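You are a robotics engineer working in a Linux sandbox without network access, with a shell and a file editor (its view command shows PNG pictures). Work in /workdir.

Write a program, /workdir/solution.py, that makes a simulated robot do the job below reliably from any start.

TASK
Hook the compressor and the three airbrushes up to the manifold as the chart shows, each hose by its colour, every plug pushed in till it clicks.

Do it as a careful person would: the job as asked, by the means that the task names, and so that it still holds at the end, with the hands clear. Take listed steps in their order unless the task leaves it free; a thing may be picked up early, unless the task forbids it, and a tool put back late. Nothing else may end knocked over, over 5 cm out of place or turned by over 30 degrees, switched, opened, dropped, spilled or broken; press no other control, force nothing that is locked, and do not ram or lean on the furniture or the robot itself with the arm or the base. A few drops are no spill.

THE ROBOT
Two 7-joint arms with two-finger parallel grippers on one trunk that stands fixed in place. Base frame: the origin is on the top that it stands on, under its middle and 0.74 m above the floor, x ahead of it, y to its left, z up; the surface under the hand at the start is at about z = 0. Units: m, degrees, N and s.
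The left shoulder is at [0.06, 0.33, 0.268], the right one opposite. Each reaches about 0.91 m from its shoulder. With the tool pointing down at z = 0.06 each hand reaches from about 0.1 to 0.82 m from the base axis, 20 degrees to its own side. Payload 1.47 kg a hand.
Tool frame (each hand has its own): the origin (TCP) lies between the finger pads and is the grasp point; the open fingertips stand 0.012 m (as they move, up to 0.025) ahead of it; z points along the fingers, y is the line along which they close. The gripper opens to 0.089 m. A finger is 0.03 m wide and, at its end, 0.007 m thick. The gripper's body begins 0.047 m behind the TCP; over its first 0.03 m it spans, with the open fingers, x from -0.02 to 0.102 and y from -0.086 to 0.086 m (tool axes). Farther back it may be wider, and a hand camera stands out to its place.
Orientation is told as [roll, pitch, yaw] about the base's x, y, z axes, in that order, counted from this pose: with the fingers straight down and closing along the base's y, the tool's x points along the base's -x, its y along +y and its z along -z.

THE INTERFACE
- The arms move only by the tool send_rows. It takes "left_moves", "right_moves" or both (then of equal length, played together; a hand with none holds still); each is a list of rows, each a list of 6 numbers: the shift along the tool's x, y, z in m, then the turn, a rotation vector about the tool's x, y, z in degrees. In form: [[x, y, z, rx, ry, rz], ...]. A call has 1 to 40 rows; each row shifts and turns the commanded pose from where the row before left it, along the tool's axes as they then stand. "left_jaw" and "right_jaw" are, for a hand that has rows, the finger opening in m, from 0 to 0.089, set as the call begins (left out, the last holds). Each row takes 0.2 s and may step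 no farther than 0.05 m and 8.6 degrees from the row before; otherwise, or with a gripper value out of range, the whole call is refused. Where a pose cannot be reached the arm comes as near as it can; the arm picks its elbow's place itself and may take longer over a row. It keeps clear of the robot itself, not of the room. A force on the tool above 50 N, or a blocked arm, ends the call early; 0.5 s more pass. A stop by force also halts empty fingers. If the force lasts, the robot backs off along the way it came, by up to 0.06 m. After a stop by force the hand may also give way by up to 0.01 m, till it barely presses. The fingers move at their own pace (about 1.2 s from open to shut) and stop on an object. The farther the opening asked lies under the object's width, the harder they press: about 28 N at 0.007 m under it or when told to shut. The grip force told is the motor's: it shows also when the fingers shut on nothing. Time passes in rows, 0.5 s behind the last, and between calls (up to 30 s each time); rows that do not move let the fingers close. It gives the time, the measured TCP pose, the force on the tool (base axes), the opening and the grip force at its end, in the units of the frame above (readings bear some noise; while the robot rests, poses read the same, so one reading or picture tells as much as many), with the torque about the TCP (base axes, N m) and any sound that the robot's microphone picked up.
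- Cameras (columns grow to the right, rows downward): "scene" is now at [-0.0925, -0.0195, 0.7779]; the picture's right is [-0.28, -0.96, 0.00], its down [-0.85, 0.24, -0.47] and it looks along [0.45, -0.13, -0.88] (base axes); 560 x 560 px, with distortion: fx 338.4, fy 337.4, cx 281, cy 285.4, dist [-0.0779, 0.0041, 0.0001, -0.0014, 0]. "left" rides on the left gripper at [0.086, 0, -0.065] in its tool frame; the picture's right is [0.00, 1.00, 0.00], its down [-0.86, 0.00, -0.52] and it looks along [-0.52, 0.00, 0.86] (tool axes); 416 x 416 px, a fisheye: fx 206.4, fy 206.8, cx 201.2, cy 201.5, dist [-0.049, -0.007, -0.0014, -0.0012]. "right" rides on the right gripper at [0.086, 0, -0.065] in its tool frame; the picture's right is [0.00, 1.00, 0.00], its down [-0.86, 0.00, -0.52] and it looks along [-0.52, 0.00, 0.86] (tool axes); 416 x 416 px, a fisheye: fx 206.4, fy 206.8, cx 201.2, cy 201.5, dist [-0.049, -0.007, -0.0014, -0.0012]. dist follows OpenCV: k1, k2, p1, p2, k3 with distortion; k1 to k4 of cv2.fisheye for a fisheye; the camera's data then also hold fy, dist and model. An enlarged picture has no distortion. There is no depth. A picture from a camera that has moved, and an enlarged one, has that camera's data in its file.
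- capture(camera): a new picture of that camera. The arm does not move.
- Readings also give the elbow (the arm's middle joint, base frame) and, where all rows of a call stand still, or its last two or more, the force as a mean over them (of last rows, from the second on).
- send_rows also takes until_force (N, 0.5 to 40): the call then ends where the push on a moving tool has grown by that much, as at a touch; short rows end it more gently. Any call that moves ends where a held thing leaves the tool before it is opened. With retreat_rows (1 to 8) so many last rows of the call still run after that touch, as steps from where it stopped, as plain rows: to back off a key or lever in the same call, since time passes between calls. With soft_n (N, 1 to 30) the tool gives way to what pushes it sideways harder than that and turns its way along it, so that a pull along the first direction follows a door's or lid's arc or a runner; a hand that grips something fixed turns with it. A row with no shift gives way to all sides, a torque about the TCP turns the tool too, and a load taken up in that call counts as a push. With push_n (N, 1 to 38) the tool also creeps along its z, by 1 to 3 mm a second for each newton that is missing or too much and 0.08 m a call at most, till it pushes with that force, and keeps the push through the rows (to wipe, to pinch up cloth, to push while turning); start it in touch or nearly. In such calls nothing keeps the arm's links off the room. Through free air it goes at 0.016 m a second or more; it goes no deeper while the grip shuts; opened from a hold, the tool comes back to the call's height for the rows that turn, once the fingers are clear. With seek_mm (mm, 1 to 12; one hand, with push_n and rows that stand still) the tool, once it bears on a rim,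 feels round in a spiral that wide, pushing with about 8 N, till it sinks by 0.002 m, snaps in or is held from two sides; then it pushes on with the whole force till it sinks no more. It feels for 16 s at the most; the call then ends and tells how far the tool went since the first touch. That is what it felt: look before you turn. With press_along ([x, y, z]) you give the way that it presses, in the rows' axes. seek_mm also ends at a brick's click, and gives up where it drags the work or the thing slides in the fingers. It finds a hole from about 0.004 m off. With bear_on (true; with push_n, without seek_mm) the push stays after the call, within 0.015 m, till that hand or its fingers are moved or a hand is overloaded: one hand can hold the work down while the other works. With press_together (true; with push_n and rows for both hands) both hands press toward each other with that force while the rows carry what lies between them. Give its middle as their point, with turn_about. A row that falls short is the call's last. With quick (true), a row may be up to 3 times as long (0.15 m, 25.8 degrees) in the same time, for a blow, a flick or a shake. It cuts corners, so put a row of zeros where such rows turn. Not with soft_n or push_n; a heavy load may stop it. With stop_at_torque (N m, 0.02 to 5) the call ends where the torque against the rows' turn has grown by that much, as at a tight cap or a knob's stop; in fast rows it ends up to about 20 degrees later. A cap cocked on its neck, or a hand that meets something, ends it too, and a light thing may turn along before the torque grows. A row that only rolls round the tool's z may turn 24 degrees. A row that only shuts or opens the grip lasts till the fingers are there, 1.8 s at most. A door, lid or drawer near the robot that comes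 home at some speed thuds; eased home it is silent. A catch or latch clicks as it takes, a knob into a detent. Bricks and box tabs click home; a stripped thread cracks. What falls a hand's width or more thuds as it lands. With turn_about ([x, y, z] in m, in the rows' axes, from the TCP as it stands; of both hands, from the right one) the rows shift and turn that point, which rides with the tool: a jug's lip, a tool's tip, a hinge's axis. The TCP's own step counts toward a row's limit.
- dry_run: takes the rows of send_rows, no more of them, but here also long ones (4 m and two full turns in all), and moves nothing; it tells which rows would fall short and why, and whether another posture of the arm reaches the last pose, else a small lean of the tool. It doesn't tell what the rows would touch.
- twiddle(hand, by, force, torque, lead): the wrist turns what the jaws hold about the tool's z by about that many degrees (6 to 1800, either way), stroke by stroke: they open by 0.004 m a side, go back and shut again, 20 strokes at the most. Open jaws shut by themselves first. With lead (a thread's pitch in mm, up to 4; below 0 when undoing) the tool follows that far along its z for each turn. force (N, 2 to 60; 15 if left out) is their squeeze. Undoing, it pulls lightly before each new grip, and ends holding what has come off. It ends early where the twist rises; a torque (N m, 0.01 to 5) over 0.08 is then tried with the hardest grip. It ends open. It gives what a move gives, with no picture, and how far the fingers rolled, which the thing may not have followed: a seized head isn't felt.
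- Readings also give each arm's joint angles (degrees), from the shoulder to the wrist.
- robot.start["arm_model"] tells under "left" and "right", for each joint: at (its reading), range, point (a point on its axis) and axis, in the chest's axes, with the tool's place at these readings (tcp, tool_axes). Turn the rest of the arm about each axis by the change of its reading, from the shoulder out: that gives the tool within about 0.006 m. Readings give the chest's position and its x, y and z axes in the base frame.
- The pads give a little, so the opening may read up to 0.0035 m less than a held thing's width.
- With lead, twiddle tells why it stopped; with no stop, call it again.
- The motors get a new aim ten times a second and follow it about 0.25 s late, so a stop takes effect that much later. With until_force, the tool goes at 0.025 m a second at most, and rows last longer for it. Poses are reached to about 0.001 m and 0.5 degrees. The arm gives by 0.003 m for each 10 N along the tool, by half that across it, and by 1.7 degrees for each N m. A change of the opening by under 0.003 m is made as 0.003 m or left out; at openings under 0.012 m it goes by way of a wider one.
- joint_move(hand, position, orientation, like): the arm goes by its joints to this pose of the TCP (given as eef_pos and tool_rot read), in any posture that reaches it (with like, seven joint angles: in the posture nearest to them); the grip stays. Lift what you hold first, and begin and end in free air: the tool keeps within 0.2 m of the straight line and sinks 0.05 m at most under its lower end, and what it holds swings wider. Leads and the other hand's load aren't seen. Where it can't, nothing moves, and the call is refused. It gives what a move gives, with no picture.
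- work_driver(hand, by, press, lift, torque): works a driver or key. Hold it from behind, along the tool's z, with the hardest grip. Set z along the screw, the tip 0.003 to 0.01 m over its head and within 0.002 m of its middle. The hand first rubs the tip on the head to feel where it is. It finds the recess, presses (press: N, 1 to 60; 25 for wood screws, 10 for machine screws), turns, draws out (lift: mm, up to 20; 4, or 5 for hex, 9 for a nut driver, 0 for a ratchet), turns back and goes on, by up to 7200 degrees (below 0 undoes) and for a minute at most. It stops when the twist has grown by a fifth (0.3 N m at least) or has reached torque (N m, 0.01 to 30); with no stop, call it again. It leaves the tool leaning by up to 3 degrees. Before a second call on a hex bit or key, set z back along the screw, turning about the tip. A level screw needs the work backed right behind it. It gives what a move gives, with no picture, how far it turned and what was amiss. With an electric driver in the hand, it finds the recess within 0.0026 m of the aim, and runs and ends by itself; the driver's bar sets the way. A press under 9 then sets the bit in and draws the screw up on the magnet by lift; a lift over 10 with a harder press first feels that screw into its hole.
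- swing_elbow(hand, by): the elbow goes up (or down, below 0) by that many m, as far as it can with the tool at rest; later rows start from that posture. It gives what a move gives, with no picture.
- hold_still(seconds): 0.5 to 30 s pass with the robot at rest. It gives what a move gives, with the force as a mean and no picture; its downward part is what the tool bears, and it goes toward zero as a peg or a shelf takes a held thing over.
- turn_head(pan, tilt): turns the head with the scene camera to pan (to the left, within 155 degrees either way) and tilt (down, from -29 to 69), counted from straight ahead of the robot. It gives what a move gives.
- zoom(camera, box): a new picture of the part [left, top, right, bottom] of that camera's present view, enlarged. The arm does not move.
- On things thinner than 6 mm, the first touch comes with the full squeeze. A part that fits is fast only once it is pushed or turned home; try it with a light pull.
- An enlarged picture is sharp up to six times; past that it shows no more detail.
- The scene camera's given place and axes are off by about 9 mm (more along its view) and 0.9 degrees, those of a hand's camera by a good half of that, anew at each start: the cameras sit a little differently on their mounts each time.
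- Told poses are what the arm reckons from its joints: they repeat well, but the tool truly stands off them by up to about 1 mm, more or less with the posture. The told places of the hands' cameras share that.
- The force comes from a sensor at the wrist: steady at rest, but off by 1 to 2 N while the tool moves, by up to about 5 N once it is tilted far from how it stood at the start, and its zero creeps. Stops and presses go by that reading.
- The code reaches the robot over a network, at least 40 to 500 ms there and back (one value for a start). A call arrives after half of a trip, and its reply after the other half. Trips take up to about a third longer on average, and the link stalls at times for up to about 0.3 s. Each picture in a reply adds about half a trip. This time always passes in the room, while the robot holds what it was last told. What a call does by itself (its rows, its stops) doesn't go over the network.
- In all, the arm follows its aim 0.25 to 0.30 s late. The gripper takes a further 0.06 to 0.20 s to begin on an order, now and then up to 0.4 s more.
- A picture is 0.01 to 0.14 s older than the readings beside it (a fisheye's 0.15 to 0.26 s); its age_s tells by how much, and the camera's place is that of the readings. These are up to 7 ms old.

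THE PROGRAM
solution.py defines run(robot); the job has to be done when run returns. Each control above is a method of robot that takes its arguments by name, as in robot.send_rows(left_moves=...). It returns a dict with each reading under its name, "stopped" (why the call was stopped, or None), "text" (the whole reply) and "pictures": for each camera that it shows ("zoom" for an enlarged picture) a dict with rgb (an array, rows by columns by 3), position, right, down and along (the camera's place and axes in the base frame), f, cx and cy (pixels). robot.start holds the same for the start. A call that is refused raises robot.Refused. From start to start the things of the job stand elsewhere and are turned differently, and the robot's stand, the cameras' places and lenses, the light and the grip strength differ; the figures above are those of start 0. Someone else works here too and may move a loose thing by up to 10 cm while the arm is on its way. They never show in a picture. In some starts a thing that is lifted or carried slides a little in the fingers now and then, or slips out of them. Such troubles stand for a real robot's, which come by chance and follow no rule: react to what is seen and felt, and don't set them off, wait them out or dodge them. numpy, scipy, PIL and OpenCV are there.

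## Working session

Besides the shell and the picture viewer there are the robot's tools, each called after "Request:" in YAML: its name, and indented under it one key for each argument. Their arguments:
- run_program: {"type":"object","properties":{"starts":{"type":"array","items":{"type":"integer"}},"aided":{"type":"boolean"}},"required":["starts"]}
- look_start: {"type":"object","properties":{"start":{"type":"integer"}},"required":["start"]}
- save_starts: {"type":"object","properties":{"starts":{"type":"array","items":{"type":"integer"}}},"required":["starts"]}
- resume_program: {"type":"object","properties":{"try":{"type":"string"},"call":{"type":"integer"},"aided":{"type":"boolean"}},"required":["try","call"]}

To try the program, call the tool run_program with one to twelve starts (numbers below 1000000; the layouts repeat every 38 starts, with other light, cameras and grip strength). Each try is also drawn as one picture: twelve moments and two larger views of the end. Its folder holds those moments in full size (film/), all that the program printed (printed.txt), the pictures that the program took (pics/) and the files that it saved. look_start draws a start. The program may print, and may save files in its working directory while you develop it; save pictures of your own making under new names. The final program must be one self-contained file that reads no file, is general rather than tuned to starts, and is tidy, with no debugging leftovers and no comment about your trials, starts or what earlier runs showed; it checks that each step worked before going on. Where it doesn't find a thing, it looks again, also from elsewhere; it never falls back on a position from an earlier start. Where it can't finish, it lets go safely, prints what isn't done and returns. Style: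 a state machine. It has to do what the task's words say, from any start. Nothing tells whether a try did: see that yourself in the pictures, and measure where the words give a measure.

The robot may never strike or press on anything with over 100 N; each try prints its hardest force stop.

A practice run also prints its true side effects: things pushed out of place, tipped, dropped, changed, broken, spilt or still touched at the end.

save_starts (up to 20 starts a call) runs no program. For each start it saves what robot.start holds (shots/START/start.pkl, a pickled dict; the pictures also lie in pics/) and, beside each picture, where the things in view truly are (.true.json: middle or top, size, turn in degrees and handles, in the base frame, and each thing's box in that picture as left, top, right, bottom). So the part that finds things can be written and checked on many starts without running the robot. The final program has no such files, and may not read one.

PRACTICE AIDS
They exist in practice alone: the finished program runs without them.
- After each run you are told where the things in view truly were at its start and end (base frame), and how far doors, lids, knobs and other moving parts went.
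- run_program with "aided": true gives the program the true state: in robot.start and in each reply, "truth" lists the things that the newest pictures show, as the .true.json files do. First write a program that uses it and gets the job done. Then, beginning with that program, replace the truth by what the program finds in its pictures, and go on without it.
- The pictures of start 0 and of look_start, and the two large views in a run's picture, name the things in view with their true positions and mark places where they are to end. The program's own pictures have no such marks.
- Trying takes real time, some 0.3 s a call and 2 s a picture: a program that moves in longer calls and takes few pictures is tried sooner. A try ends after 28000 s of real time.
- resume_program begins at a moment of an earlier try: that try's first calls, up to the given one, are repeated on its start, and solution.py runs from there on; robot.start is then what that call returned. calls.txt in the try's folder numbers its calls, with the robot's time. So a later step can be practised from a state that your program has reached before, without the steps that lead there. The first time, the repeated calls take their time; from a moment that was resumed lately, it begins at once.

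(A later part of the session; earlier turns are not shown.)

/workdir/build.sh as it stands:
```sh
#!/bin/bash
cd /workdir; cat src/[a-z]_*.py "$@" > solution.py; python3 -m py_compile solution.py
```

```bash
cd /workdir; for s in 12 13 0 9 19 14; do echo "=== $s"; grep -v "^    " runs/038_start$s/log.txt | cut -c1-170; done
```

```text
=== 12
  fetch manifold IN [ 0.348 -0.096] -87: right plug l0.01 lean(15, 0) at [ 0.347 -0.085] -87 to [ 0.191 -0.084] -106 h0.11 -> [ 0.195 -0.093] -106 c0.30 t44
manifold IN: the black plug is in
  regrip compressor False [-7. -4.  0.] 0.03 0.010576964844731725
  hold 105 [-26.  15.  -0.] 0.029161950462734267
compressor: the black plug is in
  fetch port 3 [0.22  0.165] 95: left hose l0.06 lean(0, 0) at [0.225 0.109] 95 to [0.225 0.004] 96 h0.10 -> [0.219 0.06 ] 96 c0.14 t432
port 3: the blue plug is in
  fetch port 2 [0.276 0.339] 90: left hose l0.23 lean(0, 0) at [0.275 0.109] 88 to [ 0.26  -0.161] 111 h0.10 -> [0.226 0.062] 85 c1.03 t571
port 2: the pink plug is in
  fetch port 1 [0.154 0.209] 92: left plug l0.01 lean(0, -18) at [0.154 0.198] 92 to [0.169 0.066] 91 h0.10 -> [0.169 0.071] 91 c0.17 t727
port 1: the teal plug is in
  fetch pink airbrush [ 0.292 -0.473] -75: right hose l0.38 lean(0, 0) at [ 0.223 -0.106] -99 to [ 0.238 -0.061] -91 h0.10 -> [ 0.283 -0.431] -78 c0.68 t868
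  fetch pink airbrush [ 0.281 -0.424] -79: right hose l0.09 lean(0, 28) at [ 0.264 -0.338] -78 to [ 0.339 -0.384] -80 h0.10 -> [ 0.354 -0.47 ] -80 c0.18 t929
pink airbrush: the pink plug is in
blue airbrush: the blue plug is in
  fetch teal airbrush [ 0.187 -0.491] -86: right plug l0.01 lean(-15, 0) at [ 0.187 -0.48 ] -86 to [ 0.283 -0.495] -88 h0.11 -> [ 0.277 -0.503] -88 c0.09 t1159
teal airbrush: the teal plug is in
All plugs have clicked in.
=== 13
  fetch manifold IN [ 0.429 -0.252] -87: left hose l0.30 lean(0, 0) at [0.409 0.042] 90 to [0.214 0.087] 23 h0.10 -> [ 0.228 -0.084] -45 c0.35 t42
  fetch manifold IN [ 0.343 -0.085] -16: left hose l0.26 lean(0, 0) at [0.192 0.094] 66 to [0.222 0.094] 26 h0.10 -> [ 0.22  -0.053] -42 c0.26 t104
  fetch manifold IN [ 0.333 -0.081] -31: left hose l0.12 lean(0, 0) at [ 0.237 -0.009] 145 to [0.267 0.006] 60 h0.10 -> [ 0.207 -0.098] -120 c0.18 t155
  fetch manifold IN [ 0.266 -0.112] -89: left hose l0.12 lean(0, 0) at [0.273 0.006] 73 to [0.243 0.066] 62 h0.10 -> [ 0.186 -0.039] -118 c0.15 t212
  fetch manifold IN [ 0.238 -0.058] -98: left hose l0.12 lean(0, 0) at [0.25  0.061] 72 to [0.22  0.076] 61 h0.10 -> [ 0.161 -0.029] -119 c0.10 t263
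pick: there is no room for the fingers
  fetch manifold IN [ 0.218 -0.043] -92: right plug l0.01 lean(15, 0) at [ 0.219 -0.032] -92 to [0.258 0.03 ] -107 h0.11 -> [0.261 0.02 ] -107 c0.24 t347
fetch: the fingers didn't close on what they should 0.0164
  regrip compressor False [-18. -16.   0.] 0.03 0.0009288109215786241
  hold 90 [-30.  -0.  -0.] 0.026540395291997546
compressor: the black plug is in
  fetch manifold IN [ 0.225 -0.072] -81: left hose l0.09 lean(0, 0) at [0.216 0.015] 82 to [ 0.261 -0.015] 94 h0.10 -> [ 0.267 -0.103] -86 c0.17 t665
  fetch manifold IN [ 0.222 -0.136] -110: right hose l0.06 lean(0, 0) at [ 0.244 -0.084] -107 to [ 0.274 -0.069] -100 h0.10 -> [ 0.264 -0.124] -100 c0.17 t721
  fetch manifold IN [ 0.225 -0.151] -114: right hose l0.06 lean(0, 0) at [ 0.248 -0.1  ] -110 to [ 0.338 -0.1  ] -91 h0.10 -> [ 0.337 -0.156] -91 c0.20 t776
  fetch manifold IN [ 0.299 -0.188] -93: right hose l0.07 lean(0, 0) at [ 0.304 -0.117] -90 to [ 0.334 -0.072] -86 h0.10 -> [ 0.338 -0.143] -86 c0.19 t832
  fetch manifold IN [ 0.34  -0.149] -76: right hose l0.10 lean(0, 0) at [ 0.3   -0.054] -81 to [0.27  0.006] -82 h0.10 -> [ 0.284 -0.097] -82 c0.16 t886
  fetch port 3 [0.387 0.262] 100: left hose l0.10 lean(0, 0) at [0.401 0.16 ] 92 to [0.446 0.175] 75 h0.10 -> [0.472 0.275] 75 c0.14 t944
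port 3: the blue plug is in
port 2: the pink plug is in
port 1: the teal plug is in
pick: there is no room for the fingers
  fetch manifold IN [ 0.267 -0.165] -105: left hose l0.26 lean(0, 0) at [0.38  0.068] 57 to [0.38  0.083] 106 h0.10 -> [ 0.314 -0.132] -135 c0.60 t1284
  fetch manifold IN [ 0.282 -0.161] -109: left hose l0.23 lean(0, 0) at [0.364 0.054] 62 to [0.364 0.069] 115 h0.10 -> [ 0.341 -0.123] -132 c0.50 t1339
  fetch manifold IN [ 0.279 -0.139] -110: left hose l0.20 lean(0, 0) at [0.349 0.047] 71 to [0.349 0.047] 104 h0.10 -> [ 0.32  -0.123] -138 c0.35 t1393
  fetch manifold IN [ 0.287 -0.138] -113: left hose l0.18 lean(0, -15) at [0.353 0.032] 81 to [0.337 0.048] 119 h0.10 -> [ 0.359 -0.109] -125 c0.40 t1447
manifold IN: the black plug is in
pink airbrush: the pink plug is in
  fetch blue airbrush [ 0.284 -0.266] -142: right hose l0.06 lean(0, 0) at [ 0.327 -0.231] -131 to [ 0.372 -0.231] -89 h0.10 -> [ 0.373 -0.287] -89 c0.25 t1661
fetch: there is no room for the fingers
  fetch blue airbrush [ 0.284 -0.266] -142: right hose l0.07 lean(0, 0) at [ 0.337 -0.218] -124 to [ 0.367 -0.218] -93 h0.10 -> [ 0.362 -0.29 ] -93 c0.45 t1692
fetch: the blue hose isn't where it lay
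  fetch blue airbrush [ 0.284 -0.266] -142: right hose l0.06 lean(0, 0) at [ 0.327 -0.231] -131 to [ 0.372 -0.231] -89 h0.10 -> [ 0.373 -0.287] -89 c0.54 t1722
fetch: there is no room for the fingers
  fetch blue airbrush [ 0.284 -0.266] -142: right hose l0.06 lean(0, 0) at [ 0.327 -0.231] -131 to [ 0.357 -0.231] -96 h0.10 -> [ 0.351 -0.287] -96 c0.81 t1753
fetch: there is no room for the fingers
  fetch blue airbrush [ 0.284 -0.266] -142: right hose l0.07 lean(0, 0) at [ 0.337 -0.218] -125 to [ 0.367 -0.203] -90 h0.10 -> [ 0.366 -0.275] -90 c0.87 t1784
fetch: the blue hose isn't where it lay
  fetch blue airbrush [ 0.284 -0.266] -142: right hose l0.06 lean(0, 0) at [ 0.327 -0.231] -131 to [ 0.357 -0.216] -93 h0.10 -> [ 0.354 -0.272] -93 c1.06 t1815
fetch: there is no room for the fingers
  fetch teal airbrush [ 0.302 -0.291] -73: right hose l0.09 lean(0, 0) at [ 0.271 -0.208] -68 to [ 0.316 -0.313] -79 h0.10 -> [ 0.333 -0.4  ] -79 c0.14 t1847
teal airbrush: the teal plug is in
blue airbrush: the blue plug is in
All plugs have clicked in.
=== 0
  fetch manifold IN [ 0.154 -0.157] -148: right plug l0.01 lean(15, 0) at [ 0.163 -0.151] -148 to [ 0.248 -0.103] -118 h0.11 -> [ 0.249 -0.113] -118 c0.19 t33
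manifold IN: the black plug is in
  regrip compressor False [-8.  0.  0.] 0.03 0.01460181799284089
  hold 90 [-42.  -0.  -0.] 0.0324480895223321
compressor: the black plug is in
  fetch port 3 [0.395 0.005] 80: right plug l0.01 lean(15, 0) at [ 0.393 -0.006] -100 to [ 0.252 -0.022] -86 h0.11 -> [ 0.258 -0.013] 94 c0.12 t327
fetch: there is no room for the fingers
  fetch port 3 [0.395 0.005] 80: right hose l0.10 lean(0, 15) at [ 0.381 -0.098] -98 to [ 0.26  -0.112] -86 h0.10 -> [ 0.253 -0.009] 94 c0.16 t359
port 3: the blue plug is in
  fetch port 2 [0.301 0.17 ] 90: left hose l0.15 lean(0, 0) at [0.308 0.019] 95 to [ 0.278 -0.131] 109 h0.10 -> [0.239 0.014] 89 c0.41 t490
port 2: the pink plug is in
  fetch port 1 [0.188 0.236] 92: left plug l0.01 lean(12, -25) at [0.188 0.225] 92 to [0.329 0.255] 81 h0.11 -> [0.325 0.263] 81 c0.16 t620
  fetch port 1 [0.327 0.264] 80: left hose l0.25 lean(0, 0) at [0.276 0.023] 70 to [ 0.261 -0.262] 66 h0.10 -> [ 0.322 -0.025] 85 c0.69 t671
port 1: the teal plug is in
pink airbrush: the pink plug is in
blue airbrush: the blue plug is in
teal airbrush: the teal plug is in
All plugs have clicked in.
=== 9
manifold IN: the black plug is in
  regrip compressor False [ -3. -21.   0.] 0.03 0.017756501703320417
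  hold 90 [-30.  -0.  -0.] 0.05033645405739645
compressor: the black plug is in
  fetch port 3 [0.195 0.278] 82: left plug l0.01 lean(12, -25) at [0.193 0.267] 82 to [0.408 0.252] 79 h0.11 -> [0.404 0.26 ] 79 c0.19 t322
  fetch port 3 [0.41  0.266] 76: left hose l0.23 lean(0, 0) at [0.336 0.049] 71 to [ 0.201 -0.146] 127 h0.10 -> [0.181 0.049] 62 c0.43 t385
fetch: the fingers don't get down to the bench 0.0034
  fetch port 3 [0.41  0.266] 76: left hose l0.23 lean(0, 0) at [0.335 0.049] 68 to [ 0.2   -0.146] 127 h0.10 -> [0.182 0.049] 62 c0.39 t432
fetch: the fingers don't get down to the bench 0.0039
  fetch port 3 [0.41  0.266] 76: left hose l0.23 lean(0, 0) at [0.336 0.049] 69 to [ 0.186 -0.131] 127 h0.10 -> [0.171 0.06 ] 59 c0.41 t479
fetch: the fingers don't get down to the bench 0.0033
port 3: the blue plug is in
  fetch port 2 [0.333 0.33 ] 91: left hose l0.28 lean(0, 0) at [0.335 0.052] 82 to [ 0.17  -0.083] 139 h0.07 -> [0.167 0.128] 56 c0.84 t625
  fetch port 2 [0.26 0.15] 45: left hose l0.07 lean(0, 0) at [0.208 0.1  ] 43 to [0.388 0.205] 93 h0.10 -> [0.385 0.276] 93 c0.21 t692
  fetch port 2 [0.386 0.277] 100: left hose l0.23 lean(0, 0) at [0.415 0.048] 82 to [ 0.175 -0.087] 132 h0.07 -> [0.161 0.091] 53 c0.63 t756
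fetch: the pink hose isn't where it lay
  fetch port 2 [0.387 0.277] 100: right hose l0.44 lean(0, 0) at [ 0.375 -0.156] -94 to [ 0.345 -0.306] -15 h0.10 -> [0.333 0.025] 65 c0.60 t794
port 2: the pink plug is in
  fetch port 1 [0.263 0.287] 78: left plug l0.01 lean(15, 0) at [0.261 0.276] 78 to [0.357 0.305] 79 h0.11 -> [0.353 0.314] 79 c0.11 t939
port 1: the teal plug is in
  fetch pink airbrush [ 0.475 -0.387] -33: right hose l0.06 lean(0, 0) at [ 0.43  -0.354] -33 to [ 0.37  -0.399] -80 h0.10 -> [ 0.379 -0.455] -80 c0.14 t1081
pink airbrush: the pink plug is in
blue airbrush: the blue plug is in
  fetch teal airbrush [ 0.213 -0.37 ] -80: right plug l0.01 lean(-12, 25) at [ 0.211 -0.359] -80 to [ 0.321 -0.417] -81 h0.11 -> [ 0.317 -0.427] -81 c0.13 t1305
teal airbrush: the teal plug is in
All plugs have clicked in.
=== 19
  fetch manifold IN [ 0.429 -0.25 ] -78: right hose l0.06 lean(0, 0) at [ 0.42  -0.194] -82 to [ 0.21  -0.044] -130 h0.10 -> [ 0.174 -0.087] -130 c0.24 t47
manifold IN: the black plug is in
  fetch port 3 [0.287 0.21 ] 101: left hose l0.18 lean(0, 0) at [0.319 0.029] 90 to [ 0.214 -0.091] 120 h0.10 -> [0.176 0.073] 70 c0.23 t228
  regrip compressor False [-12.  -8.   0.] 0.03 0.012830033184326066
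  hold 105 [-26.  15.  -0.] 0.026367303839523522
compressor: the black plug is in
  fetch port 3 [0.112 0.065] 119: left plug l0.01 lean(0, -18) at [0.118 0.055] 119 to [0.177 0.027] 115 h0.10 -> [0.174 0.032] 115 c0.11 t496
port 3: the blue plug is in
  fetch port 2 [0.391 0.131] 98: left hose l0.09 lean(0, 0) at [0.395 0.044] 87 to [ 0.32  -0.046] 102 h0.10 -> [0.303 0.04 ] 102 c0.14 t662
port 2: the pink plug is in
  fetch port 1 [0.268 0.337] 87: left plug l0.01 lean(15, 0) at [0.268 0.326] 87 to [0.334 0.311] 84 h0.11 -> [0.328 0.319] 84 c0.10 t817
port 1: the teal plug is in
pick: there is no room for the fingers
  fetch pink airbrush [ 0.434 -0.511] -72: right hose l0.07 lean(0, 0) at [ 0.413 -0.442] -69 to [ 0.308 -0.442] -97 h0.10 -> [ 0.299 -0.513] -97 c0.14 t998
pink airbrush: the pink plug is in
blue airbrush: the blue plug is in
  fetch teal airbrush [ 0.254 -0.413] -64: right plug l0.01 lean(-15, 0) at [ 0.249 -0.403] -64 to [ 0.315 -0.432] -82 h0.11 -> [ 0.31  -0.441] -82 c0.10 t1237
teal airbrush: the teal plug is in
All plugs have clicked in.
=== 14
  fetch manifold IN [ 0.388 -0.286] -74: left hose l0.36 lean(0, 0) at [0.361 0.062] 72 to [0.391 0.152] -26 h0.10 -> [ 0.291 -0.019] -68 c0.50 t42
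  fetch manifold IN [ 0.339 -0.088] -53: right hose l0.09 lean(0, 0) at [ 0.293 -0.013] -61 to [ 0.428 -0.148] -109 h0.10 -> [ 0.399 -0.231] -109 c0.32 t102
manifold IN: the black plug is in
  fetch port 3 [0.438 0.152] 76: right hose l0.18 lean(0, 0) at [ 0.389 -0.025] -99 to [ 0.179 -0.115] -64 h0.10 -> [0.163 0.046] 56 c0.29 t258
  fetch compressor [ 0.319 -0.183] -66: right hose l0.06 lean(0, 0) at [ 0.296 -0.132] -66 to [ 0.341 -0.087] -67 h0.10 -> [ 0.363 -0.139] -67 c0.18 t326
fetch: the fingers don't get down to the bench 0.0031
  fetch compressor [ 0.319 -0.184] -67: right hose l0.14 lean(0, 0) at [ 0.27  -0.057] -74 to [ 0.345 -0.042] -69 h0.10 -> [ 0.389 -0.17 ] -86 c0.27 t372
  fetch compressor [ 0.326 -0.203] -68: right hose l0.09 lean(0, 0) at [ 0.297 -0.119] -72 to [ 0.372 -0.089] -70 h0.10 -> [ 0.403 -0.172] -70 c0.19 t431
  fetch compressor [ 0.413 -0.158] -42: right hose l0.17 lean(0, 0) at [ 0.295 -0.04 ] -63 to [ 0.295 -0.04 ] -105 h0.10 -> [ 0.298 -0.189] -45 c0.24 t490
  regrip compressor False [15. -3.  0.] 0.03 0.02949999999999995
  hold 90 [-30.  -0.  -0.] 0.03678626753711509
compressor: the black plug is in
  fetch port 3 unseen: left hose l0.06 lean(0, 0) at [0.133 0.011] 160 to [0.193 0.011] 110 h0.10 -> [0.174 0.063] 110 c0.15 t752
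port 3: the blue plug is in
  fetch port 2 [0.325 0.26 ] 98: left hose l0.18 lean(0, 0) at [0.355 0.079] 90 to [ 0.25  -0.086] 122 h0.10 -> [0.203 0.078] 75 c0.52 t913
  fetch port 2 [0.259 0.087] 71: right hose l0.10 lean(0, 0) at [ 0.227 -0.012] -103 to [ 0.347 -0.027] -78 h0.10 -> [0.325 0.074] 102 c0.15 t979
  fetch port 2 [0.347 0.093] 90: right hose l0.14 lean(0, 0) at [ 0.346 -0.043] -94 to [ 0.301 -0.073] -69 h0.10 -> [0.258 0.056] 92 c0.14 t1042
  fetch port 2 [0.286 0.042] 97: right hose l0.18 lean(0, -15) at [ 0.304 -0.14 ] -96 to [ 0.44  -0.156] -86 h0.10 -> [0.38  0.002] 144 c0.15 t1101
  no move for port 2 unseen
  rake port 2 left [ 0.475 -0.03   0.004] 116.26947178155518 (np.float64(-35.0), 0)
  fetch port 2 [ 0.339 -0.022] 107: right hose l0.26 lean(0, 0) at [ 0.404 -0.275] -249 to [ 0.299 -0.335] -236 h0.10 -> [ 0.293 -0.107] 64 c0.21 t1218
  fetch port 1 [0.362 0.197] 75: left hose l0.12 lean(0, 0) at [0.332 0.08 ] 79 to [ 0.272 -0.07 ] 94 h0.10 -> [0.263 0.05 ] 94 c0.25 t1285
port 1: the teal plug is in
  fetch port 2 [ 0.335 -0.061] 80: right hose l0.44 lean(0, 0) at [ 0.388 -0.485] -54 to [ 0.388 -0.59 ] -5 h0.10 -> [ 0.302 -0.266] 77 c0.46 t1418
  fetch port 2 [ 0.336 -0.195] 78: right hose l0.28 lean(0, 0) at [ 0.299 -0.464] -68 to [ 0.299 -0.494] -33 h0.10 -> [ 0.267 -0.286] 64 c0.12 t1471
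  fetch port 2 [ 0.333 -0.251] 57: right hose l0.06 lean(0, 0) at [ 0.304 -0.298] -128 to [ 0.214 -0.133] -79 h0.10 -> [ 0.203 -0.078] 101 c0.05 t1523
port 2: the pink plug is in
pink airbrush: the pink plug is in
blue airbrush: the blue plug is in
teal airbrush: the teal plug is in
All plugs have clicked in.
```

View /workdir/runs/038_start13/film.png

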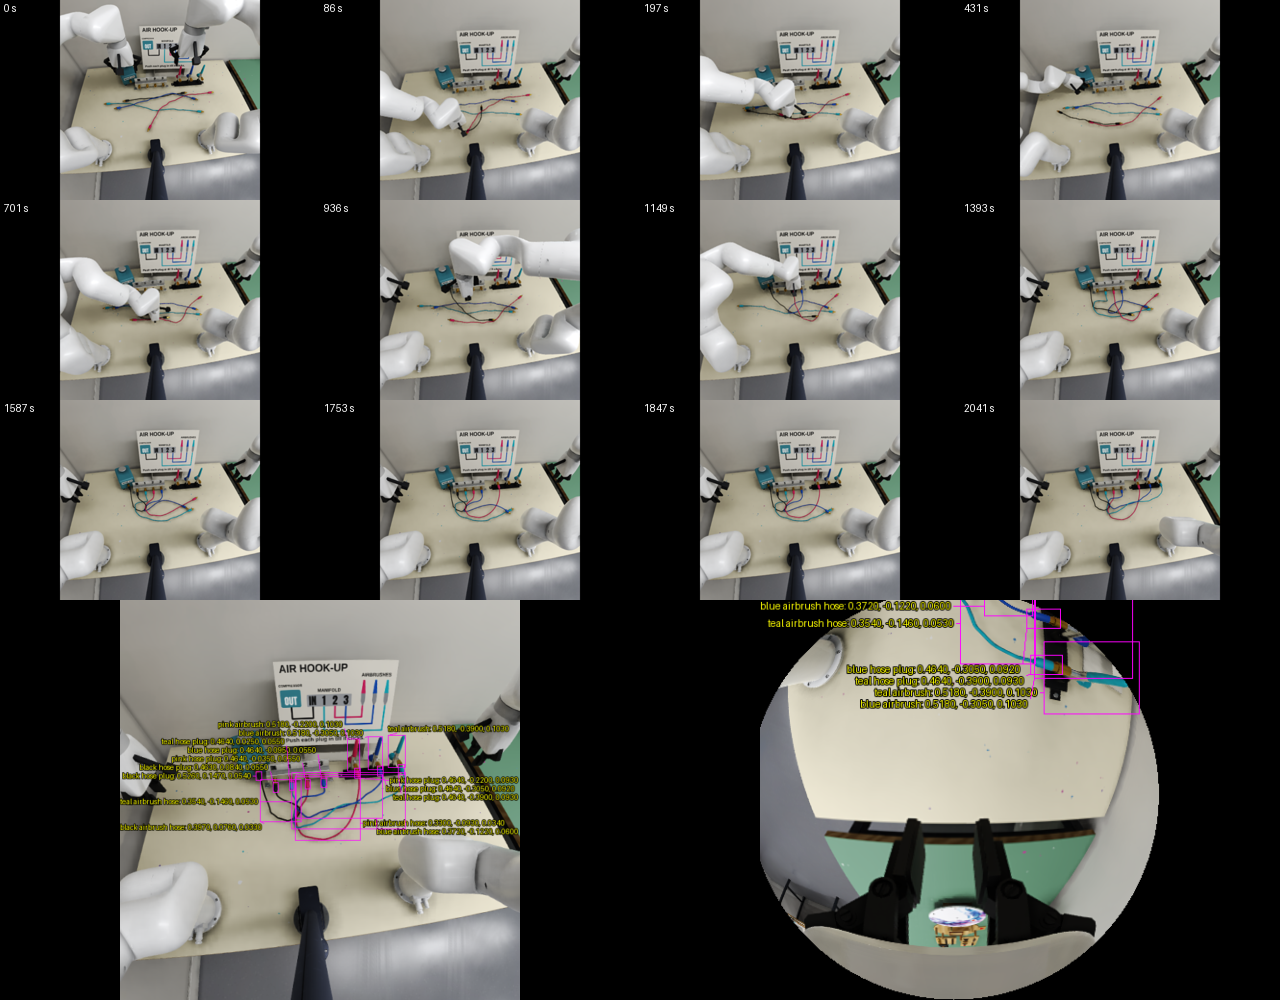

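```bash
cd /workdir && for s in 12 13 9; do echo "=== $s"; grep "push" runs/038_start$s/log.txt | cut -c1-220; done
```

```text
=== 12
    push -7.3/0,-0,0 -2.2/0,-0,-0 1.7/3,0,-1 1.8/10,4,-6 1.8/12,4,-6 1.9/15,5,-8 [] grip 27.7 14.8
    push 1.1/-0,-1,-0 1.9/6,0,-3 2.0/11,4,-5 4.6/8,-0,-1 5.0/11,1,-1 8.4/9,-0,-0 8.4/11,1,-1 8.7/14,2,-2 8.7/14,2,-2 8.8/14,-1,1 8.8/14,-1,1 9.1/16,2,-2 [] grip 28.3 14.8
    push 9.7/21,2,-2 10.7/27,3,-4 15.1/28,-0,1 ['snap'] grip 28.1 14.8
    push -6.6/-0,0,0 -1.6/-0,0,-0 3.6/1,-1,0 5.1/6,-1,-0 6.2/11,0,-2 9.2/9,-0,-2 9.6/11,1,-1 10.0/14,-0,-2 10.1/15,-1,-2 [] grip 27.8 14.8
    push 10.1/16,1,-1 10.4/17,-1,-2 [] grip 28.2 14.8
    push 10.1/13,4,-4 10.2/15,4,-3 11.1/21,4,-4 11.4/22,4,-4 15.9/23,2,-1 ['snap'] grip 28.0 15.1
    push -6.8/-0,-0,0 -1.5/-0,-0,0 2.8/2,-0,-0 4.1/7,-0,-1 7.7/7,-1,-1 8.1/11,-2,-2 8.4/12,0,-1 8.7/13,-0,-1 9.0/15,-0,-2 [] grip 28.2 14.8
    push 9.8/22,-1,-3 14.5/24,-1,-1 ['snap'] grip 27.8 14.8
    push -7.0/-0,-0,0 -1.6/0,0,0 2.7/0,-0,0 6.1/5,-2,-3 7.3/9,-1,-2 10.0/8,-1,-2 10.6/11,-1,-2 11.0/13,0,-2 11.0/13,1,0 11.1/15,0,-1 [] grip 27.4 14.8
    push 12.7/23,-2,-5 16.1/25,-1,-3 ['snap'] grip 28.0 14.8
    push -7.2/-0,0,0 -1.7/0,0,0 3.1/-0,-1,-0 5.4/8,-2,-4 6.2/10,0,-2 8.8/8,0,-2 9.4/11,1,-1 9.9/15,0,-3 [] grip 28.3 14.8
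    push 11.0/22,-1,-4 15.7/22,1,-3 ['snap'] grip 28.4 14.8
    push -6.8/0,0,-0 -2.1/0,0,-0 2.5/0,0,-0 5.3/7,1,-1 8.4/6,0,-1 9.5/11,-0,-3 9.9/13,-1,-3 10.4/15,-0,-2 [] grip 28.4 14.8
    push 11.4/22,-1,-3 16.0/23,0,-4 ['snap'] grip 27.7 14.8
    push -6.5/-0,0,0 -1.9/-0,0,0 3.5/-0,0,0 6.0/6,0,-2 9.6/7,-0,-1 10.2/10,-1,-2 10.9/15,-2,-4 [] grip 28.1 14.8
    push 12.1/24,-2,-6 12.3/23,-1,-2 16.7/25,-1,-4 ['snap'] grip 28.2 14.8
    push -7.5/0,-0,0 -2.1/0,-1,0 3.0/-0,-0,0 5.6/8,1,-3 8.4/6,1,-0 9.7/12,1,-4 10.1/14,1,-2 10.1/13,1,0 10.2/14,-1,-1 10.5/17,1,-2 [] grip 28.3 14.8
    push 15.7/17,-1,-2 ['snap'] grip 27.8 14.8
=== 13
    push -7.0/-0,-0,-0 -1.3/0,0,0 2.9/2,-1,-1 5.8/5,-2,-0 8.5/5,-1,-0 9.8/10,-2,-3 10.4/11,-1,-1 10.7/14,-1,-2 10.8/13,-1,-0 10.9/14,-1,-1 11.0/14,-1,-1 11.1/16,-2,-2 [] grip 27.5 14.8
    push 11.2/17,-1,-2 [] grip 27.6 14.8
    push 10.1/15,5,-4 10.2/14,3,-2 14.1/16,3,-3 ['snap'] grip 27.7 14.8
    push -7.0/0,-0,-0 -1.5/0,-0,0 3.8/0,0,0 5.2/5,-2,-3 6.3/9,-3,-5 6.5/9,-0,-1 9.5/8,-1,-1 9.7/12,-1,-2 10.2/12,-1,-1 10.4/13,-1,-1 10.7/14,-1,-0 10.7/14,-1,-0 10.9/16,-1,-1 [] grip 27.6 14.8
    push 11.8/23,-4,-4 16.5/22,-1,-2 ['snap'] grip 27.8 14.8
    push -7.4/-0,1,0 -1.5/0,0,0 2.2/4,-1,-2 2.7/11,-3,-4 6.4/6,-0,-1 9.2/6,-0,-1 10.1/11,-2,-2 10.3/12,-1,-2 10.7/13,-1,-1 10.9/15,-1,-1 [] grip 27.3 14.8
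    push 15.7/15,-1,-1 ['snap'] grip 27.3 14.8
    push -6.6/0,-0,-0 -2.4/-0,0,-0 3.1/-0,0,0 6.6/5,-1,-2 9.2/6,-1,-3 10.0/9,-2,-3 10.4/11,-1,-3 10.9/12,-1,-1 11.2/14,-1,-2 11.5/16,-1,-2 [] grip 28.9 14.8
    push 15.8/15,1,-0 ['snap'] grip 27.8 14.8
    push -6.4/0,-0,0 -1.8/1,1,0 3.2/1,0,0 5.4/6,2,-1 8.5/6,1,-1 9.3/9,1,-1 9.7/12,2,-2 10.0/13,1,-1 10.0/13,1,-0 10.7/15,1,-1 [] grip 27.7 15.1
    push 15.0/16,1,-2 ['snap'] grip 27.9 15.1
    push -8.2/0,0,0 -2.4/0,-0,0 2.1/1,-1,1 4.2/10,-0,-4 5.0/12,0,-3 7.4/8,-2,1 8.2/13,-0,-2 8.4/14,-0,-3 8.4/13,-0,-1 8.6/15,-1,-1 [] grip 28.0 14.8
    push 9.8/25,1,-5 14.5/26,1,-3 ['snap'] grip 28.5 14.8
    push -6.7/-0,-0,0 -1.3/1,0,0 2.6/2,0,-0 5.0/10,1,-4 7.6/6,-0,2 8.6/14,0,-4 8.6/13,0,-1 8.9/15,0,-2 [] grip 28.1 14.8
    push 10.8/26,1,-6 10.9/25,-0,-1 14.9/28,1,-2 ['snap'] grip 27.8 14.8
    push -7.1/-0,-0,-0 -1.6/0,-0,-0 3.9/0,-0,0 6.6/3,-1,3 8.8/10,-1,-1 11.2/7,-0,0 12.4/13,-0,-3 12.5/13,-0,-1 12.8/15,1,-3 [] grip 28.4 14.8
    push 13.9/23,-1,-4 18.4/25,-1,-3 ['snap'] grip 27.4 14.8
=== 9
    push -6.9/0,0,0 -1.2/0,0,-0 2.4/3,1,-2 4.8/6,3,-3 5.7/9,2,-3 6.2/11,2,-3 6.4/12,0,-1 9.4/9,-1,1 9.6/13,2,-1 9.7/14,1,-1 9.9/15,1,-1 [] grip 27.7 14.7
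    push 10.7/21,3,-4 11.9/28,5,-6 12.0/27,2,-2 16.0/29,-0,-1 ['snap'] grip 28.2 14.7
    push -6.6/-0,-0,-0 -1.0/0,0,-0 2.0/3,-1,-1 2.4/12,-3,-6 5.5/4,1,1 8.6/6,-1,-0 9.4/11,-1,-3 9.9/13,-2,-4 10.0/12,0,0 10.3/15,-1,-3 [] grip 27.7 14.7
    push 10.8/16,-0,-2 10.8/15,0,0 11.2/18,-1,-2 [] grip 27.5 14.7
    push 10.2/12,4,-4 10.3/12,3,-2 13.8/15,3,-2 ['snap'] grip 27.4 15.3
    push -6.1/-0,-0,0 -1.4/0,-0,-0 4.2/0,-0,0 6.9/5,-3,-1 7.3/8,-3,-2 8.3/11,-3,-3 11.1/7,-0,0 11.5/12,-2,-2 11.6/13,-1,-0 11.9/15,-2,-0 [] grip 28.4 14.7
    push 12.5/20,-2,-2 14.0/28,-5,-5 14.1/27,-1,-2 17.7/29,-2,-2 ['snap'] grip 28.1 14.7
    push -6.3/0,-0,0 -2.0/0,0,0 2.7/0,0,0 5.9/6,-2,-2 8.7/5,-1,-1 9.8/9,-2,-3 10.3/11,-1,-2 10.7/13,-0,-2 11.0/15,-1,-2 [] grip 28.1 14.7
    push 12.2/21,-2,-4 16.0/21,-2,-1 ['snap'] grip 27.6 14.7
    push -6.6/-0,-0,0 -1.1/0,-0,0 3.0/-0,-0,0 6.0/7,-3,-3 6.6/9,-2,-2 9.8/8,-0,-1 10.0/10,-0,-1 10.4/14,-1,-3 10.5/13,0,-1 10.7/15,-0,-1 [] grip 28.3 14.7
    push 11.9/24,-3,-5 12.2/24,-1,-2 16.6/24,-0,-1 ['snap'] grip 28.2 14.7
    push -6.2/0,-0,0 -2.0/-0,-0,0 2.9/2,-1,1 5.5/6,1,-1 8.7/5,-0,-0 10.0/12,0,-4 10.4/13,0,-3 10.4/12,-0,-0 11.2/16,-1,-2 [] grip 27.7 14.7
    push 15.8/18,1,-1 ['snap'] grip 27.7 14.7
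    push -5.9/0,-0,-0 -0.9/0,-0,0 3.5/0,-0,0 6.2/10,1,-5 6.5/11,0,-3 9.1/7,0,0 9.9/13,1,-2 9.9/12,1,-0 10.4/16,0,-3 [] grip 27.9 14.7
    push 11.9/25,-1,-6 12.1/23,-0,-1 16.1/27,-1,-3 ['snap'] grip 27.8 14.7
    push -7.0/0,0,0 -1.9/0,0,0 3.1/1,2,-0 5.6/9,2,-4 7.8/6,1,1 9.5/13,1,-4 9.7/14,1,-3 9.8/12,-1,0 10.0/15,1,-1 [] grip 27.9 14.7
    push 14.5/17,-0,-1 ['snap'] grip 27.6 14.7
```

```bash
cd /workdir && cp -r src old/src_v8 && (cat dev/debug.py; echo "CHAOS_LATCH, CHAOS_DROP, CHAOS_SLIDE, CHAOS_POP = 0, 0.33, 0.4, True"; cat dev/chaos.py) > dev/_c.py && ./build.sh dev/_c.py
```

```text
(no output)
```

Request:
run_program:
  starts: [3840,9770,38044,190131]
  aided: true

```text
start 3840: the program ran to its end; ended at 1742 s after 989 calls; force stops 0; side effects: none; picture: runs/039_start3840/film.png
truly, at the start (base frame, m): black airbrush hose middle [0.334, -0.028, 0.004]; black hose plug middle [0.352, 0.195, 0.007], turned -4.0 degrees; black hose plug middle [0.318, -0.25, 0.007], turned -4.0 degrees; pink airbrush hose middle [0.385, -0.288, 0.004]; pink hose plug middle [0.372, 0.01, 0.007], turned 3.0 degrees; pink hose plug middle [0.399, -0.585, 0.007], turned 3.0 degrees; blue airbrush hose middle [0.242, -0.202, 0.004]; blue hose plug middle [0.233, 0.096, 0.007], turned 2.0 degrees; blue hose plug middle [0.252, -0.5, 0.007], turned 2.0 degrees; teal airbrush hose middle [0.162, -0.124, 0.003]; teal hose plug middle [0.118, 0.216, 0.007], turned 7.0 degrees; teal hose plug middle [0.207, -0.464, 0.007], turned 7.0 degrees; bench compressor middle [0.614, 0.12, 0.061], turned -88.0 degrees; teal airbrush middle [0.468, -0.49, 0.103], turned -90.0 degrees; hook-up chart middle [0.61, -0.326, 0.188], turned -92.0 degrees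; pink airbrush middle [0.468, -0.32, 0.103], turned -90.0 degrees
truly, at the end (base frame, m): black airbrush hose middle [0.354, 0.068, 0.03]; black hose plug middle [0.51, 0.116, 0.055], turned -88.0 degrees; black hose plug middle [0.414, -0.015, 0.055], turned -92.0 degrees; pink airbrush hose middle [0.268, -0.245, 0.037]; pink hose plug middle [0.414, -0.135, 0.055], turned -87.0 degrees; pink hose plug middle [0.414, -0.32, 0.093], turned 91.0 degrees; blue airbrush hose middle [0.267, -0.301, 0.039]; blue hose plug middle [0.414, -0.195, 0.055], turned -87.0 degrees; blue hose plug middle [0.414, -0.405, 0.093], turned 92.0 degrees; teal airbrush hose middle [0.268, -0.283, 0.042]; teal hose plug middle [0.414, -0.075, 0.055], turned -86.0 degrees; teal hose plug middle [0.414, -0.49, 0.093], turned 91.0 degrees; teal airbrush middle [0.468, -0.49, 0.103], turned -90.0 degrees; blue airbrush middle [0.468, -0.405, 0.103], turned -90.0 degrees; pink airbrush middle [0.468, -0.32, 0.103], turned -90.0 degrees; hook-up chart middle [0.61, -0.326, 0.188], turned -92.0 degrees
All plugs have clicked in.

start 9770: the program ran to its end; ended at 1883 s after 1030 calls; force stops 0; side effects: none; picture: runs/039_start9770/film.png
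truly, at the start (base frame, m): black airbrush hose middle [0.432, 0.13, 0.004]; black hose plug middle [0.411, 0.352, 0.007], turned 5.0 degrees; black hose plug middle [0.453, -0.092, 0.007], turned 5.0 degrees; pink airbrush hose middle [0.367, -0.081, 0.005]; pink hose plug middle [0.359, 0.214, 0.007], turned 5.0 degrees; pink hose plug middle [0.411, -0.373, 0.007], turned 20.0 degrees; blue airbrush hose middle [0.331, 0.041, 0.005]; blue hose plug middle [0.298, 0.337, 0.007], turned 7.0 degrees; blue hose plug middle [0.332, -0.255, 0.008], turned -14.0 degrees; teal airbrush hose middle [0.251, 0.09, 0.003]; teal hose plug middle [0.288, 0.431, 0.007], turned -7.0 degrees; teal hose plug middle [0.215, -0.251, 0.007], turned -6.0 degrees; pink airbrush middle [0.518, -0.17, 0.103], turned -90.0 degrees; blue airbrush middle [0.518, -0.255, 0.103], turned -90.0 degrees; hook-up chart middle [0.658, -0.173, 0.188], turned -89.0 degrees; teal airbrush middle [0.518, -0.34, 0.103], turned -90.0 degrees
truly, at the end (base frame, m): black airbrush hose middle [0.371, 0.19, 0.034]; black hose plug middle [0.498, 0.272, 0.055], turned -59.0 degrees; black hose plug middle [0.464, 0.135, 0.055], turned -90.0 degrees; pink airbrush hose middle [0.332, -0.106, 0.036]; pink hose plug middle [0.464, 0.015, 0.055], turned 92.0 degrees; pink hose plug middle [0.464, -0.17, 0.092], turned 86.0 degrees; blue airbrush hose middle [0.326, -0.129, 0.045]; blue hose plug middle [0.464, -0.045, 0.055], turned -90.0 degrees; blue hose plug middle [0.464, -0.255, 0.093], turned 91.0 degrees; teal airbrush hose middle [0.32, -0.125, 0.035]; teal hose plug middle [0.463, 0.075, 0.055], turned -87.0 degrees; teal hose plug middle [0.464, -0.34, 0.093], turned 90.0 degrees; teal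 airbrush middle [0.518, -0.34, 0.103], turned -90.0 degrees; blue airbrush middle [0.518, -0.255, 0.103], turned -90.0 degrees; bench compressor middle [0.588, 0.329, 0.061], turned -58.0 degrees; pink airbrush middle [0.518, -0.17, 0.103], turned -90.0 degrees
All plugs have clicked in.

start 38044: the program ran to its end; ended at 2058 s after 1347 calls; force stops 0; side effects: none; picture: runs/039_start38044/film.png
truly, at the start (base frame, m): black airbrush hose middle [0.446, 0.002, 0.007]; black hose plug middle [0.462, 0.225, 0.007], turned -5.0 degrees; black hose plug middle [0.426, -0.22, 0.007], turned 178.0 degrees; pink airbrush hose middle [0.418, -0.203, 0.005]; pink hose plug middle [0.476, 0.081, 0.007], turned 4.0 degrees; pink hose plug middle [0.37, -0.49, 0.007], turned 7.0 degrees; blue airbrush hose middle [0.396, -0.207, 0.004]; blue hose plug middle [0.422, 0.079, 0.007], turned -25.0 degrees; blue hose plug middle [0.42, -0.498, 0.007], turned -4.0 degrees; teal airbrush hose middle [0.298, -0.116, 0.003]; teal hose plug middle [0.358, 0.222, 0.007], turned -10.0 degrees; teal hose plug middle [0.24, -0.454, 0.007], turned -10.0 degrees; pink airbrush middle [0.518, -0.27, 0.103], turned -90.0 degrees; blue airbrush middle [0.518, -0.355, 0.103], turned -90.0 degrees; teal airbrush middle [0.518, -0.44, 0.103], turned -90.0 degrees; hook-up chart middle [0.685, -0.227, 0.188], turned -91.0 degrees
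truly, at the end (base frame, m): black airbrush hose middle [0.379, 0.1, 0.029]; black hose plug middle [0.518, 0.152, 0.054], turned 95.0 degrees; black hose plug middle [0.464, 0.035, 0.055], turned 89.0 degrees; pink airbrush hose middle [0.322, -0.205, 0.035]; pink hose plug middle [0.464, -0.085, 0.055], turned -88.0 degrees; pink hose plug middle [0.464, -0.27, 0.093], turned 90.0 degrees; blue airbrush hose middle [0.317, -0.246, 0.042]; blue hose plug middle [0.464, -0.145, 0.055], turned -90.0 degrees; blue hose plug middle [0.464, -0.355, 0.093], turned -92.0 degrees; teal airbrush hose middle [0.32, -0.233, 0.038]; teal hose plug middle [0.464, -0.025, 0.055], turned 88.0 degrees; teal hose plug middle [0.464, -0.44, 0.093], turned 90.0 degrees; teal airbrush middle [0.518, -0.44, 0.103], turned -90.0 degrees; blue airbrush middle [0.518, -0.355, 0.103], turned -90.0 degrees; pink airbrush middle [0.518, -0.27, 0.103], turned -90.0 degrees
All plugs have clicked in.

start 190131: the program ran to its end; ended at 1699 s after 1117 calls; force stops 0; side effects: none; picture: runs/039_start190131/film.png
truly, at the start (base frame, m): black airbrush hose middle [0.414, 0.048, 0.004]; black hose plug middle [0.447, 0.269, 0.007], turned -8.0 degrees; black hose plug middle [0.383, -0.173, 0.007], turned -8.0 degrees; pink airbrush hose middle [0.316, -0.02, 0.004]; pink hose plug middle [0.314, 0.278, 0.007], turned 0.0 degrees; pink hose plug middle [0.319, -0.318, 0.007], turned 0.0 degrees; blue airbrush hose middle [0.271, -0.127, 0.004]; blue hose plug middle [0.252, 0.17, 0.007], turned 4.0 degrees; blue hose plug middle [0.291, -0.424, 0.007], turned 4.0 degrees; teal airbrush hose middle [0.214, -0.106, 0.003]; teal hose plug middle [0.217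, 0.237, 0.007], turned -1.0 degrees; teal hose plug middle [0.21, -0.449, 0.007], turned -1.0 degrees; blue airbrush middle [0.468, -0.255, 0.103], turned -90.0 degrees; pink airbrush middle [0.468, -0.17, 0.103], turned -90.0 degrees; hook-up chart middle [0.623, -0.129, 0.188], turned -86.0 degrees; teal airbrush middle [0.468, -0.34, 0.103], turned -90.0 degrees
truly, at the end (base frame, m): black airbrush hose middle [0.35, 0.23, 0.031]; black hose plug middle [0.496, 0.262, 0.055], turned -95.0 degrees; black hose plug middle [0.414, 0.135, 0.055], turned 90.0 degrees; pink airbrush hose middle [0.269, -0.098, 0.036]; pink hose plug middle [0.414, 0.015, 0.055], turned -87.0 degrees; pink hose plug middle [0.414, -0.17, 0.093], turned 92.0 degrees; blue airbrush hose middle [0.266, -0.15, 0.042]; blue hose plug middle [0.413, -0.045, 0.055], turned -89.0 degrees; blue hose plug middle [0.414, -0.255, 0.093], turned -93.0 degrees; teal airbrush hose middle [0.269, -0.132, 0.036]; teal hose plug middle [0.414, 0.075, 0.055], turned -87.0 degrees; teal hose plug middle [0.413, -0.34, 0.093], turned 90.0 degrees; teal airbrush middle [0.468, -0.34, 0.103], turned -90.0 degrees; blue airbrush middle [0.468, -0.255, 0.103], turned -90.0 degrees; bench compressor middle [0.603, 0.253, 0.061], turned -95.0 degrees; pink airbrush middle [0.468, -0.17, 0.103], turned -90.0 degrees
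All plugs have clicked in.
```

```bash
cd /workdir; for s in 3840 9770 38044 190131; do echo "=== $s"; grep -v "^    " runs/039_start$s/log.txt | grep -v "^  fetch" | cut -c1-170; grep -c "^  fetch" runs/039_start$s/log.txt; done
```

```text
=== 3840
  CHAOS drop midway manifold IN [ 0.33 -0.13  0.15]
   [send_rows 90]  ['heard: thud']
carry: the plug isn't between the fingers
  CHAOS drop standoff manifold IN [ 0.36 -0.02  0.07]
aim: the plug isn't between the fingers
manifold IN: the black plug is in
  regrip compressor False [15.  1.  0.] 0.03 0.01966770451797395
  hold 90 [-30.  -0.  -0.] 0.0290831917520417
compressor: the black plug is in
  CHAOS drop midway port 3 [ 0.29 -0.06  0.15]
carry: the plug isn't between the fingers
pick: the blue hose isn't where it lay
port 3: the blue plug is in
  CHAOS slide [ 0.0038  0.     -0.002 ]
port 2: the pink plug is in
port 1: the teal plug is in
pink airbrush: the pink plug is in
blue airbrush: the blue plug is in
fetch: there is no room for the fingers
teal airbrush: the teal plug is in
  CHAOS pop
  regrip manifold IN False [  8. -10.   0.] 0.03 0.017831081440659036
manifold IN: the black plug is in
  regrip port 3 False [0. 0. 0.] 0.03 0.02139717084202154
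port 3: the blue plug is in
  regrip port 2 False [0. 0. 0.] 0.03 0.02087645788842565
port 2: the pink plug is in
  regrip port 1 False [0. 0. 0.] 0.03 0.020876457888425674
port 1: the teal plug is in
  regrip compressor False [15.  1.  0.] 0.03 0.019981090089295606
compressor: the black plug is in
  regrip pink airbrush False [  0. -10.   0.] 0.03 0.031038868565568745
pink airbrush: the pink plug is in
  regrip blue airbrush False [  0. -10.   0.] 0.03 0.031929899697759896
blue airbrush: the blue plug is in
  regrip teal airbrush False [  0. -10.   0.] 0.03 0.032747829924104
teal airbrush: the teal plug is in
All plugs have clicked in.
6
=== 9770
manifold IN: the black plug is in
  CHAOS drop over compressor [0.44 0.23 0.15]
   [send_rows 274]  ['heard: thud']
carry: the plug isn't between the fingers
  CHAOS drop over compressor [0.44 0.23 0.15]
   [send_rows 322]  ['heard: thud']
carry: the plug isn't between the fingers
  CHAOS drop standoff compressor [0.45 0.24 0.07]
aim: the plug isn't between the fingers
  CHAOS drop standoff compressor [0.45 0.24 0.07]
aim: the plug isn't between the fingers
  CHAOS drop standoff compressor [0.45 0.24 0.07]
aim: the plug isn't between the fingers
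   [send_rows 673]  ['heard: thud']
fetch: the blue hose isn't where it lay
port 3: the blue plug is in
  CHAOS slide [ 0.0001  0.     -0.0031]
port 2: the pink plug is in
port 1: the teal plug is in
  regrip compressor False [12. -4.  0.] 0.03 0.028808499814936286
  hold 135 [-30.  -0.  -0.] 0.0394710096310726
compressor: the black plug is in
pink airbrush: the pink plug is in
blue airbrush: the blue plug is in
teal airbrush: the teal plug is in
  CHAOS pop
  regrip manifold IN False [0. 0. 0.] 0.03 0.022006371995162453
manifold IN: the black plug is in
  regrip port 3 False [0. 0. 0.] 0.03 0.0210683232376839
port 3: the blue plug is in
  regrip port 2 False [0. 0. 0.] 0.03 0.02103691706153623
port 2: the pink plug is in
  regrip port 1 False [0. 0. 0.] 0.03 0.021036917061536126
port 1: the teal plug is in
  regrip pink airbrush False [  0. -10.   0.] 0.03 0.03119596730287408
pink airbrush: the pink plug is in
  regrip blue airbrush False [  0. -10.   0.] 0.03 0.03125323705315042
blue airbrush: the blue plug is in
  regrip teal airbrush False [  0. -10.   0.] 0.03 0.031559101083512786
teal airbrush: the teal plug is in
  regrip compressor False [12. -4.  0.] 0.03 0.028553495412263635
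compressor: the black plug is in
All plugs have clicked in.
10
=== 38044
  CHAOS drop standoff manifold IN [0.41 0.04 0.07]
aim: the plug isn't between the fingers
  CHAOS drop midway manifold IN [0.3  0.06 0.15]
   [send_rows 286]  ['heard: thud']
carry: the plug isn't between the fingers
manifold IN: the black plug is in
  CHAOS slide [ 0.0034  0.     -0.0035]
insert: the plug doesn't find the hole
  CHAOS slide [ 0.0045  0.     -0.0044]
insert: the plug doesn't find the hole
  regrip compressor False [10. -9.  0.] 0.03 0.01299624137216609
  hold 15 [-26.  15.  -0.] 0.0411760105448568
compressor: the black plug is in
port 3: the blue plug is in
port 2: the pink plug is in
  CHAOS drop midway port 1 [0.38 0.09 0.15]
   [send_rows 1192]  ['heard: thud']
carry: the plug isn't between the fingers
pick: the fingers don't get down to the bench 0.0116
port 1: the teal plug is in
  CHAOS drop midway pink airbrush [ 0.38 -0.41  0.15]
   [send_rows 1446]  ['heard: thud']
carry: the plug isn't between the fingers
fetch: there is no room for the fingers
  CHAOS drop standoff pink airbrush [ 0.41 -0.27  0.11]
pink airbrush: the pink plug is in
blue airbrush: the blue plug is in
  CHAOS slide [-0.0003  0.     -0.005 ]
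teal airbrush: the teal plug is in
  CHAOS pop
  regrip manifold IN False [ 8. -0.  0.] 0.03 0.01873937048353832
manifold IN: the black plug is in
  regrip port 3 False [0. 0. 0.] 0.03 0.02135809259823431
port 3: the blue plug is in
  regrip port 2 False [0. 0. 0.] 0.03 0.021127751648459616
port 2: the pink plug is in
  regrip port 1 False [0. 0. 0.] 0.03 0.021127751648459665
port 1: the teal plug is in
  regrip compressor False [  3. -20.   0.] 0.03 0.024312049566464662
compressor: the black plug is in
  regrip pink airbrush False [ -0. -10.   0.] 0.03 0.03136158819689962
pink airbrush: the pink plug is in
  regrip blue airbrush False [ -0. -10.   0.] 0.03 0.03052492166463572
blue airbrush: the blue plug is in
  regrip teal airbrush False [ -0. -10.   0.] 0.03 0.03041454815822021
teal airbrush: the teal plug is in
All plugs have clicked in.
11
=== 190131
fetch: there is no room for the fingers
  CHAOS slide [-0.0009  0.     -0.0048]
manifold IN: the black plug is in
  regrip compressor False [15. -1.  0.] 0.03 0.014324696296891258
  hold 90 [-30.  -0.  -0.] 0.03198977659484896
compressor: the black plug is in
  CHAOS drop over port 3 [ 0.34 -0.04  0.15]
   [send_rows 404]  ['heard: thud']
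carry: the plug isn't between the fingers
  CHAOS drop standoff port 3 [ 0.36 -0.04  0.07]
aim: the plug isn't between the fingers
  CHAOS drop over port 3 [ 0.34 -0.04  0.15]
   [send_rows 508]  ['heard: thud']
carry: the plug isn't between the fingers
port 3: the blue plug is in
   [send_rows 619] stopped in row 18 (left hand): the force on the tool changed by as much as was asked; the commanded pose now l []
   [creep 621] at [0.329 0.302 0.101] for [0.334 0.339 0.101] force [ 2.1 -1.4 -0.4] width 0.0049
fetch: the left hand was held up on its way, or lost its load
   [send_rows 623] stopped in row 8 (left hand): the force on the tool changed by as much as was asked; the commanded pose now li []
   [creep 624] at [0.33  0.301 0.114] for [0.329 0.302 0.15 ] force [ 0.7 -0.9 -0.2] width 0.0049
   [send_rows 636] stopped in row 13 (left hand): the force on the tool changed by as much as was asked; the commanded pose now l []
  CHAOS drop standoff port 2 [0.36 0.02 0.07]
aim: the plug isn't between the fingers
  CHAOS drop standoff port 2 [0.36 0.02 0.07]
aim: the plug isn't between the fingers
port 1: the teal plug is in
  CHAOS slide [ 0.004   0.     -0.0026]
port 2: the pink plug is in
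  CHAOS slide [-0.0038  0.     -0.0021]
pink airbrush: the pink plug is in
blue airbrush: the blue plug is in
teal airbrush: the teal plug is in
  CHAOS pop
  regrip manifold IN False [0. 0. 0.] 0.03 0.02179470648995439
manifold IN: the black plug is in
  regrip port 3 False [  8. -10.   0.] 0.03 0.023811157976436275
port 3: the blue plug is in
  regrip port 1 False [0. 0. 0.] 0.03 0.02084897105572075
port 1: the teal plug is in
  regrip compressor False [15. -1.  0.] 0.03 0.018322261892697284
compressor: the black plug is in
  regrip port 2 False [ -0. -20.   0.] 0.03 0.020330836911595464
port 2: the pink plug is in
  regrip pink airbrush False [0. 0. 0.] 0.03 0.01814931435737223
pink airbrush: the pink plug is in
  regrip blue airbrush False [ -0. -10.   0.] 0.03 0.03538285944638662
blue airbrush: the blue plug is in
  regrip teal airbrush False [ -0. -10.   0.] 0.03 0.03525589550697991
teal airbrush: the teal plug is in
All plugs have clicked in.
9
```

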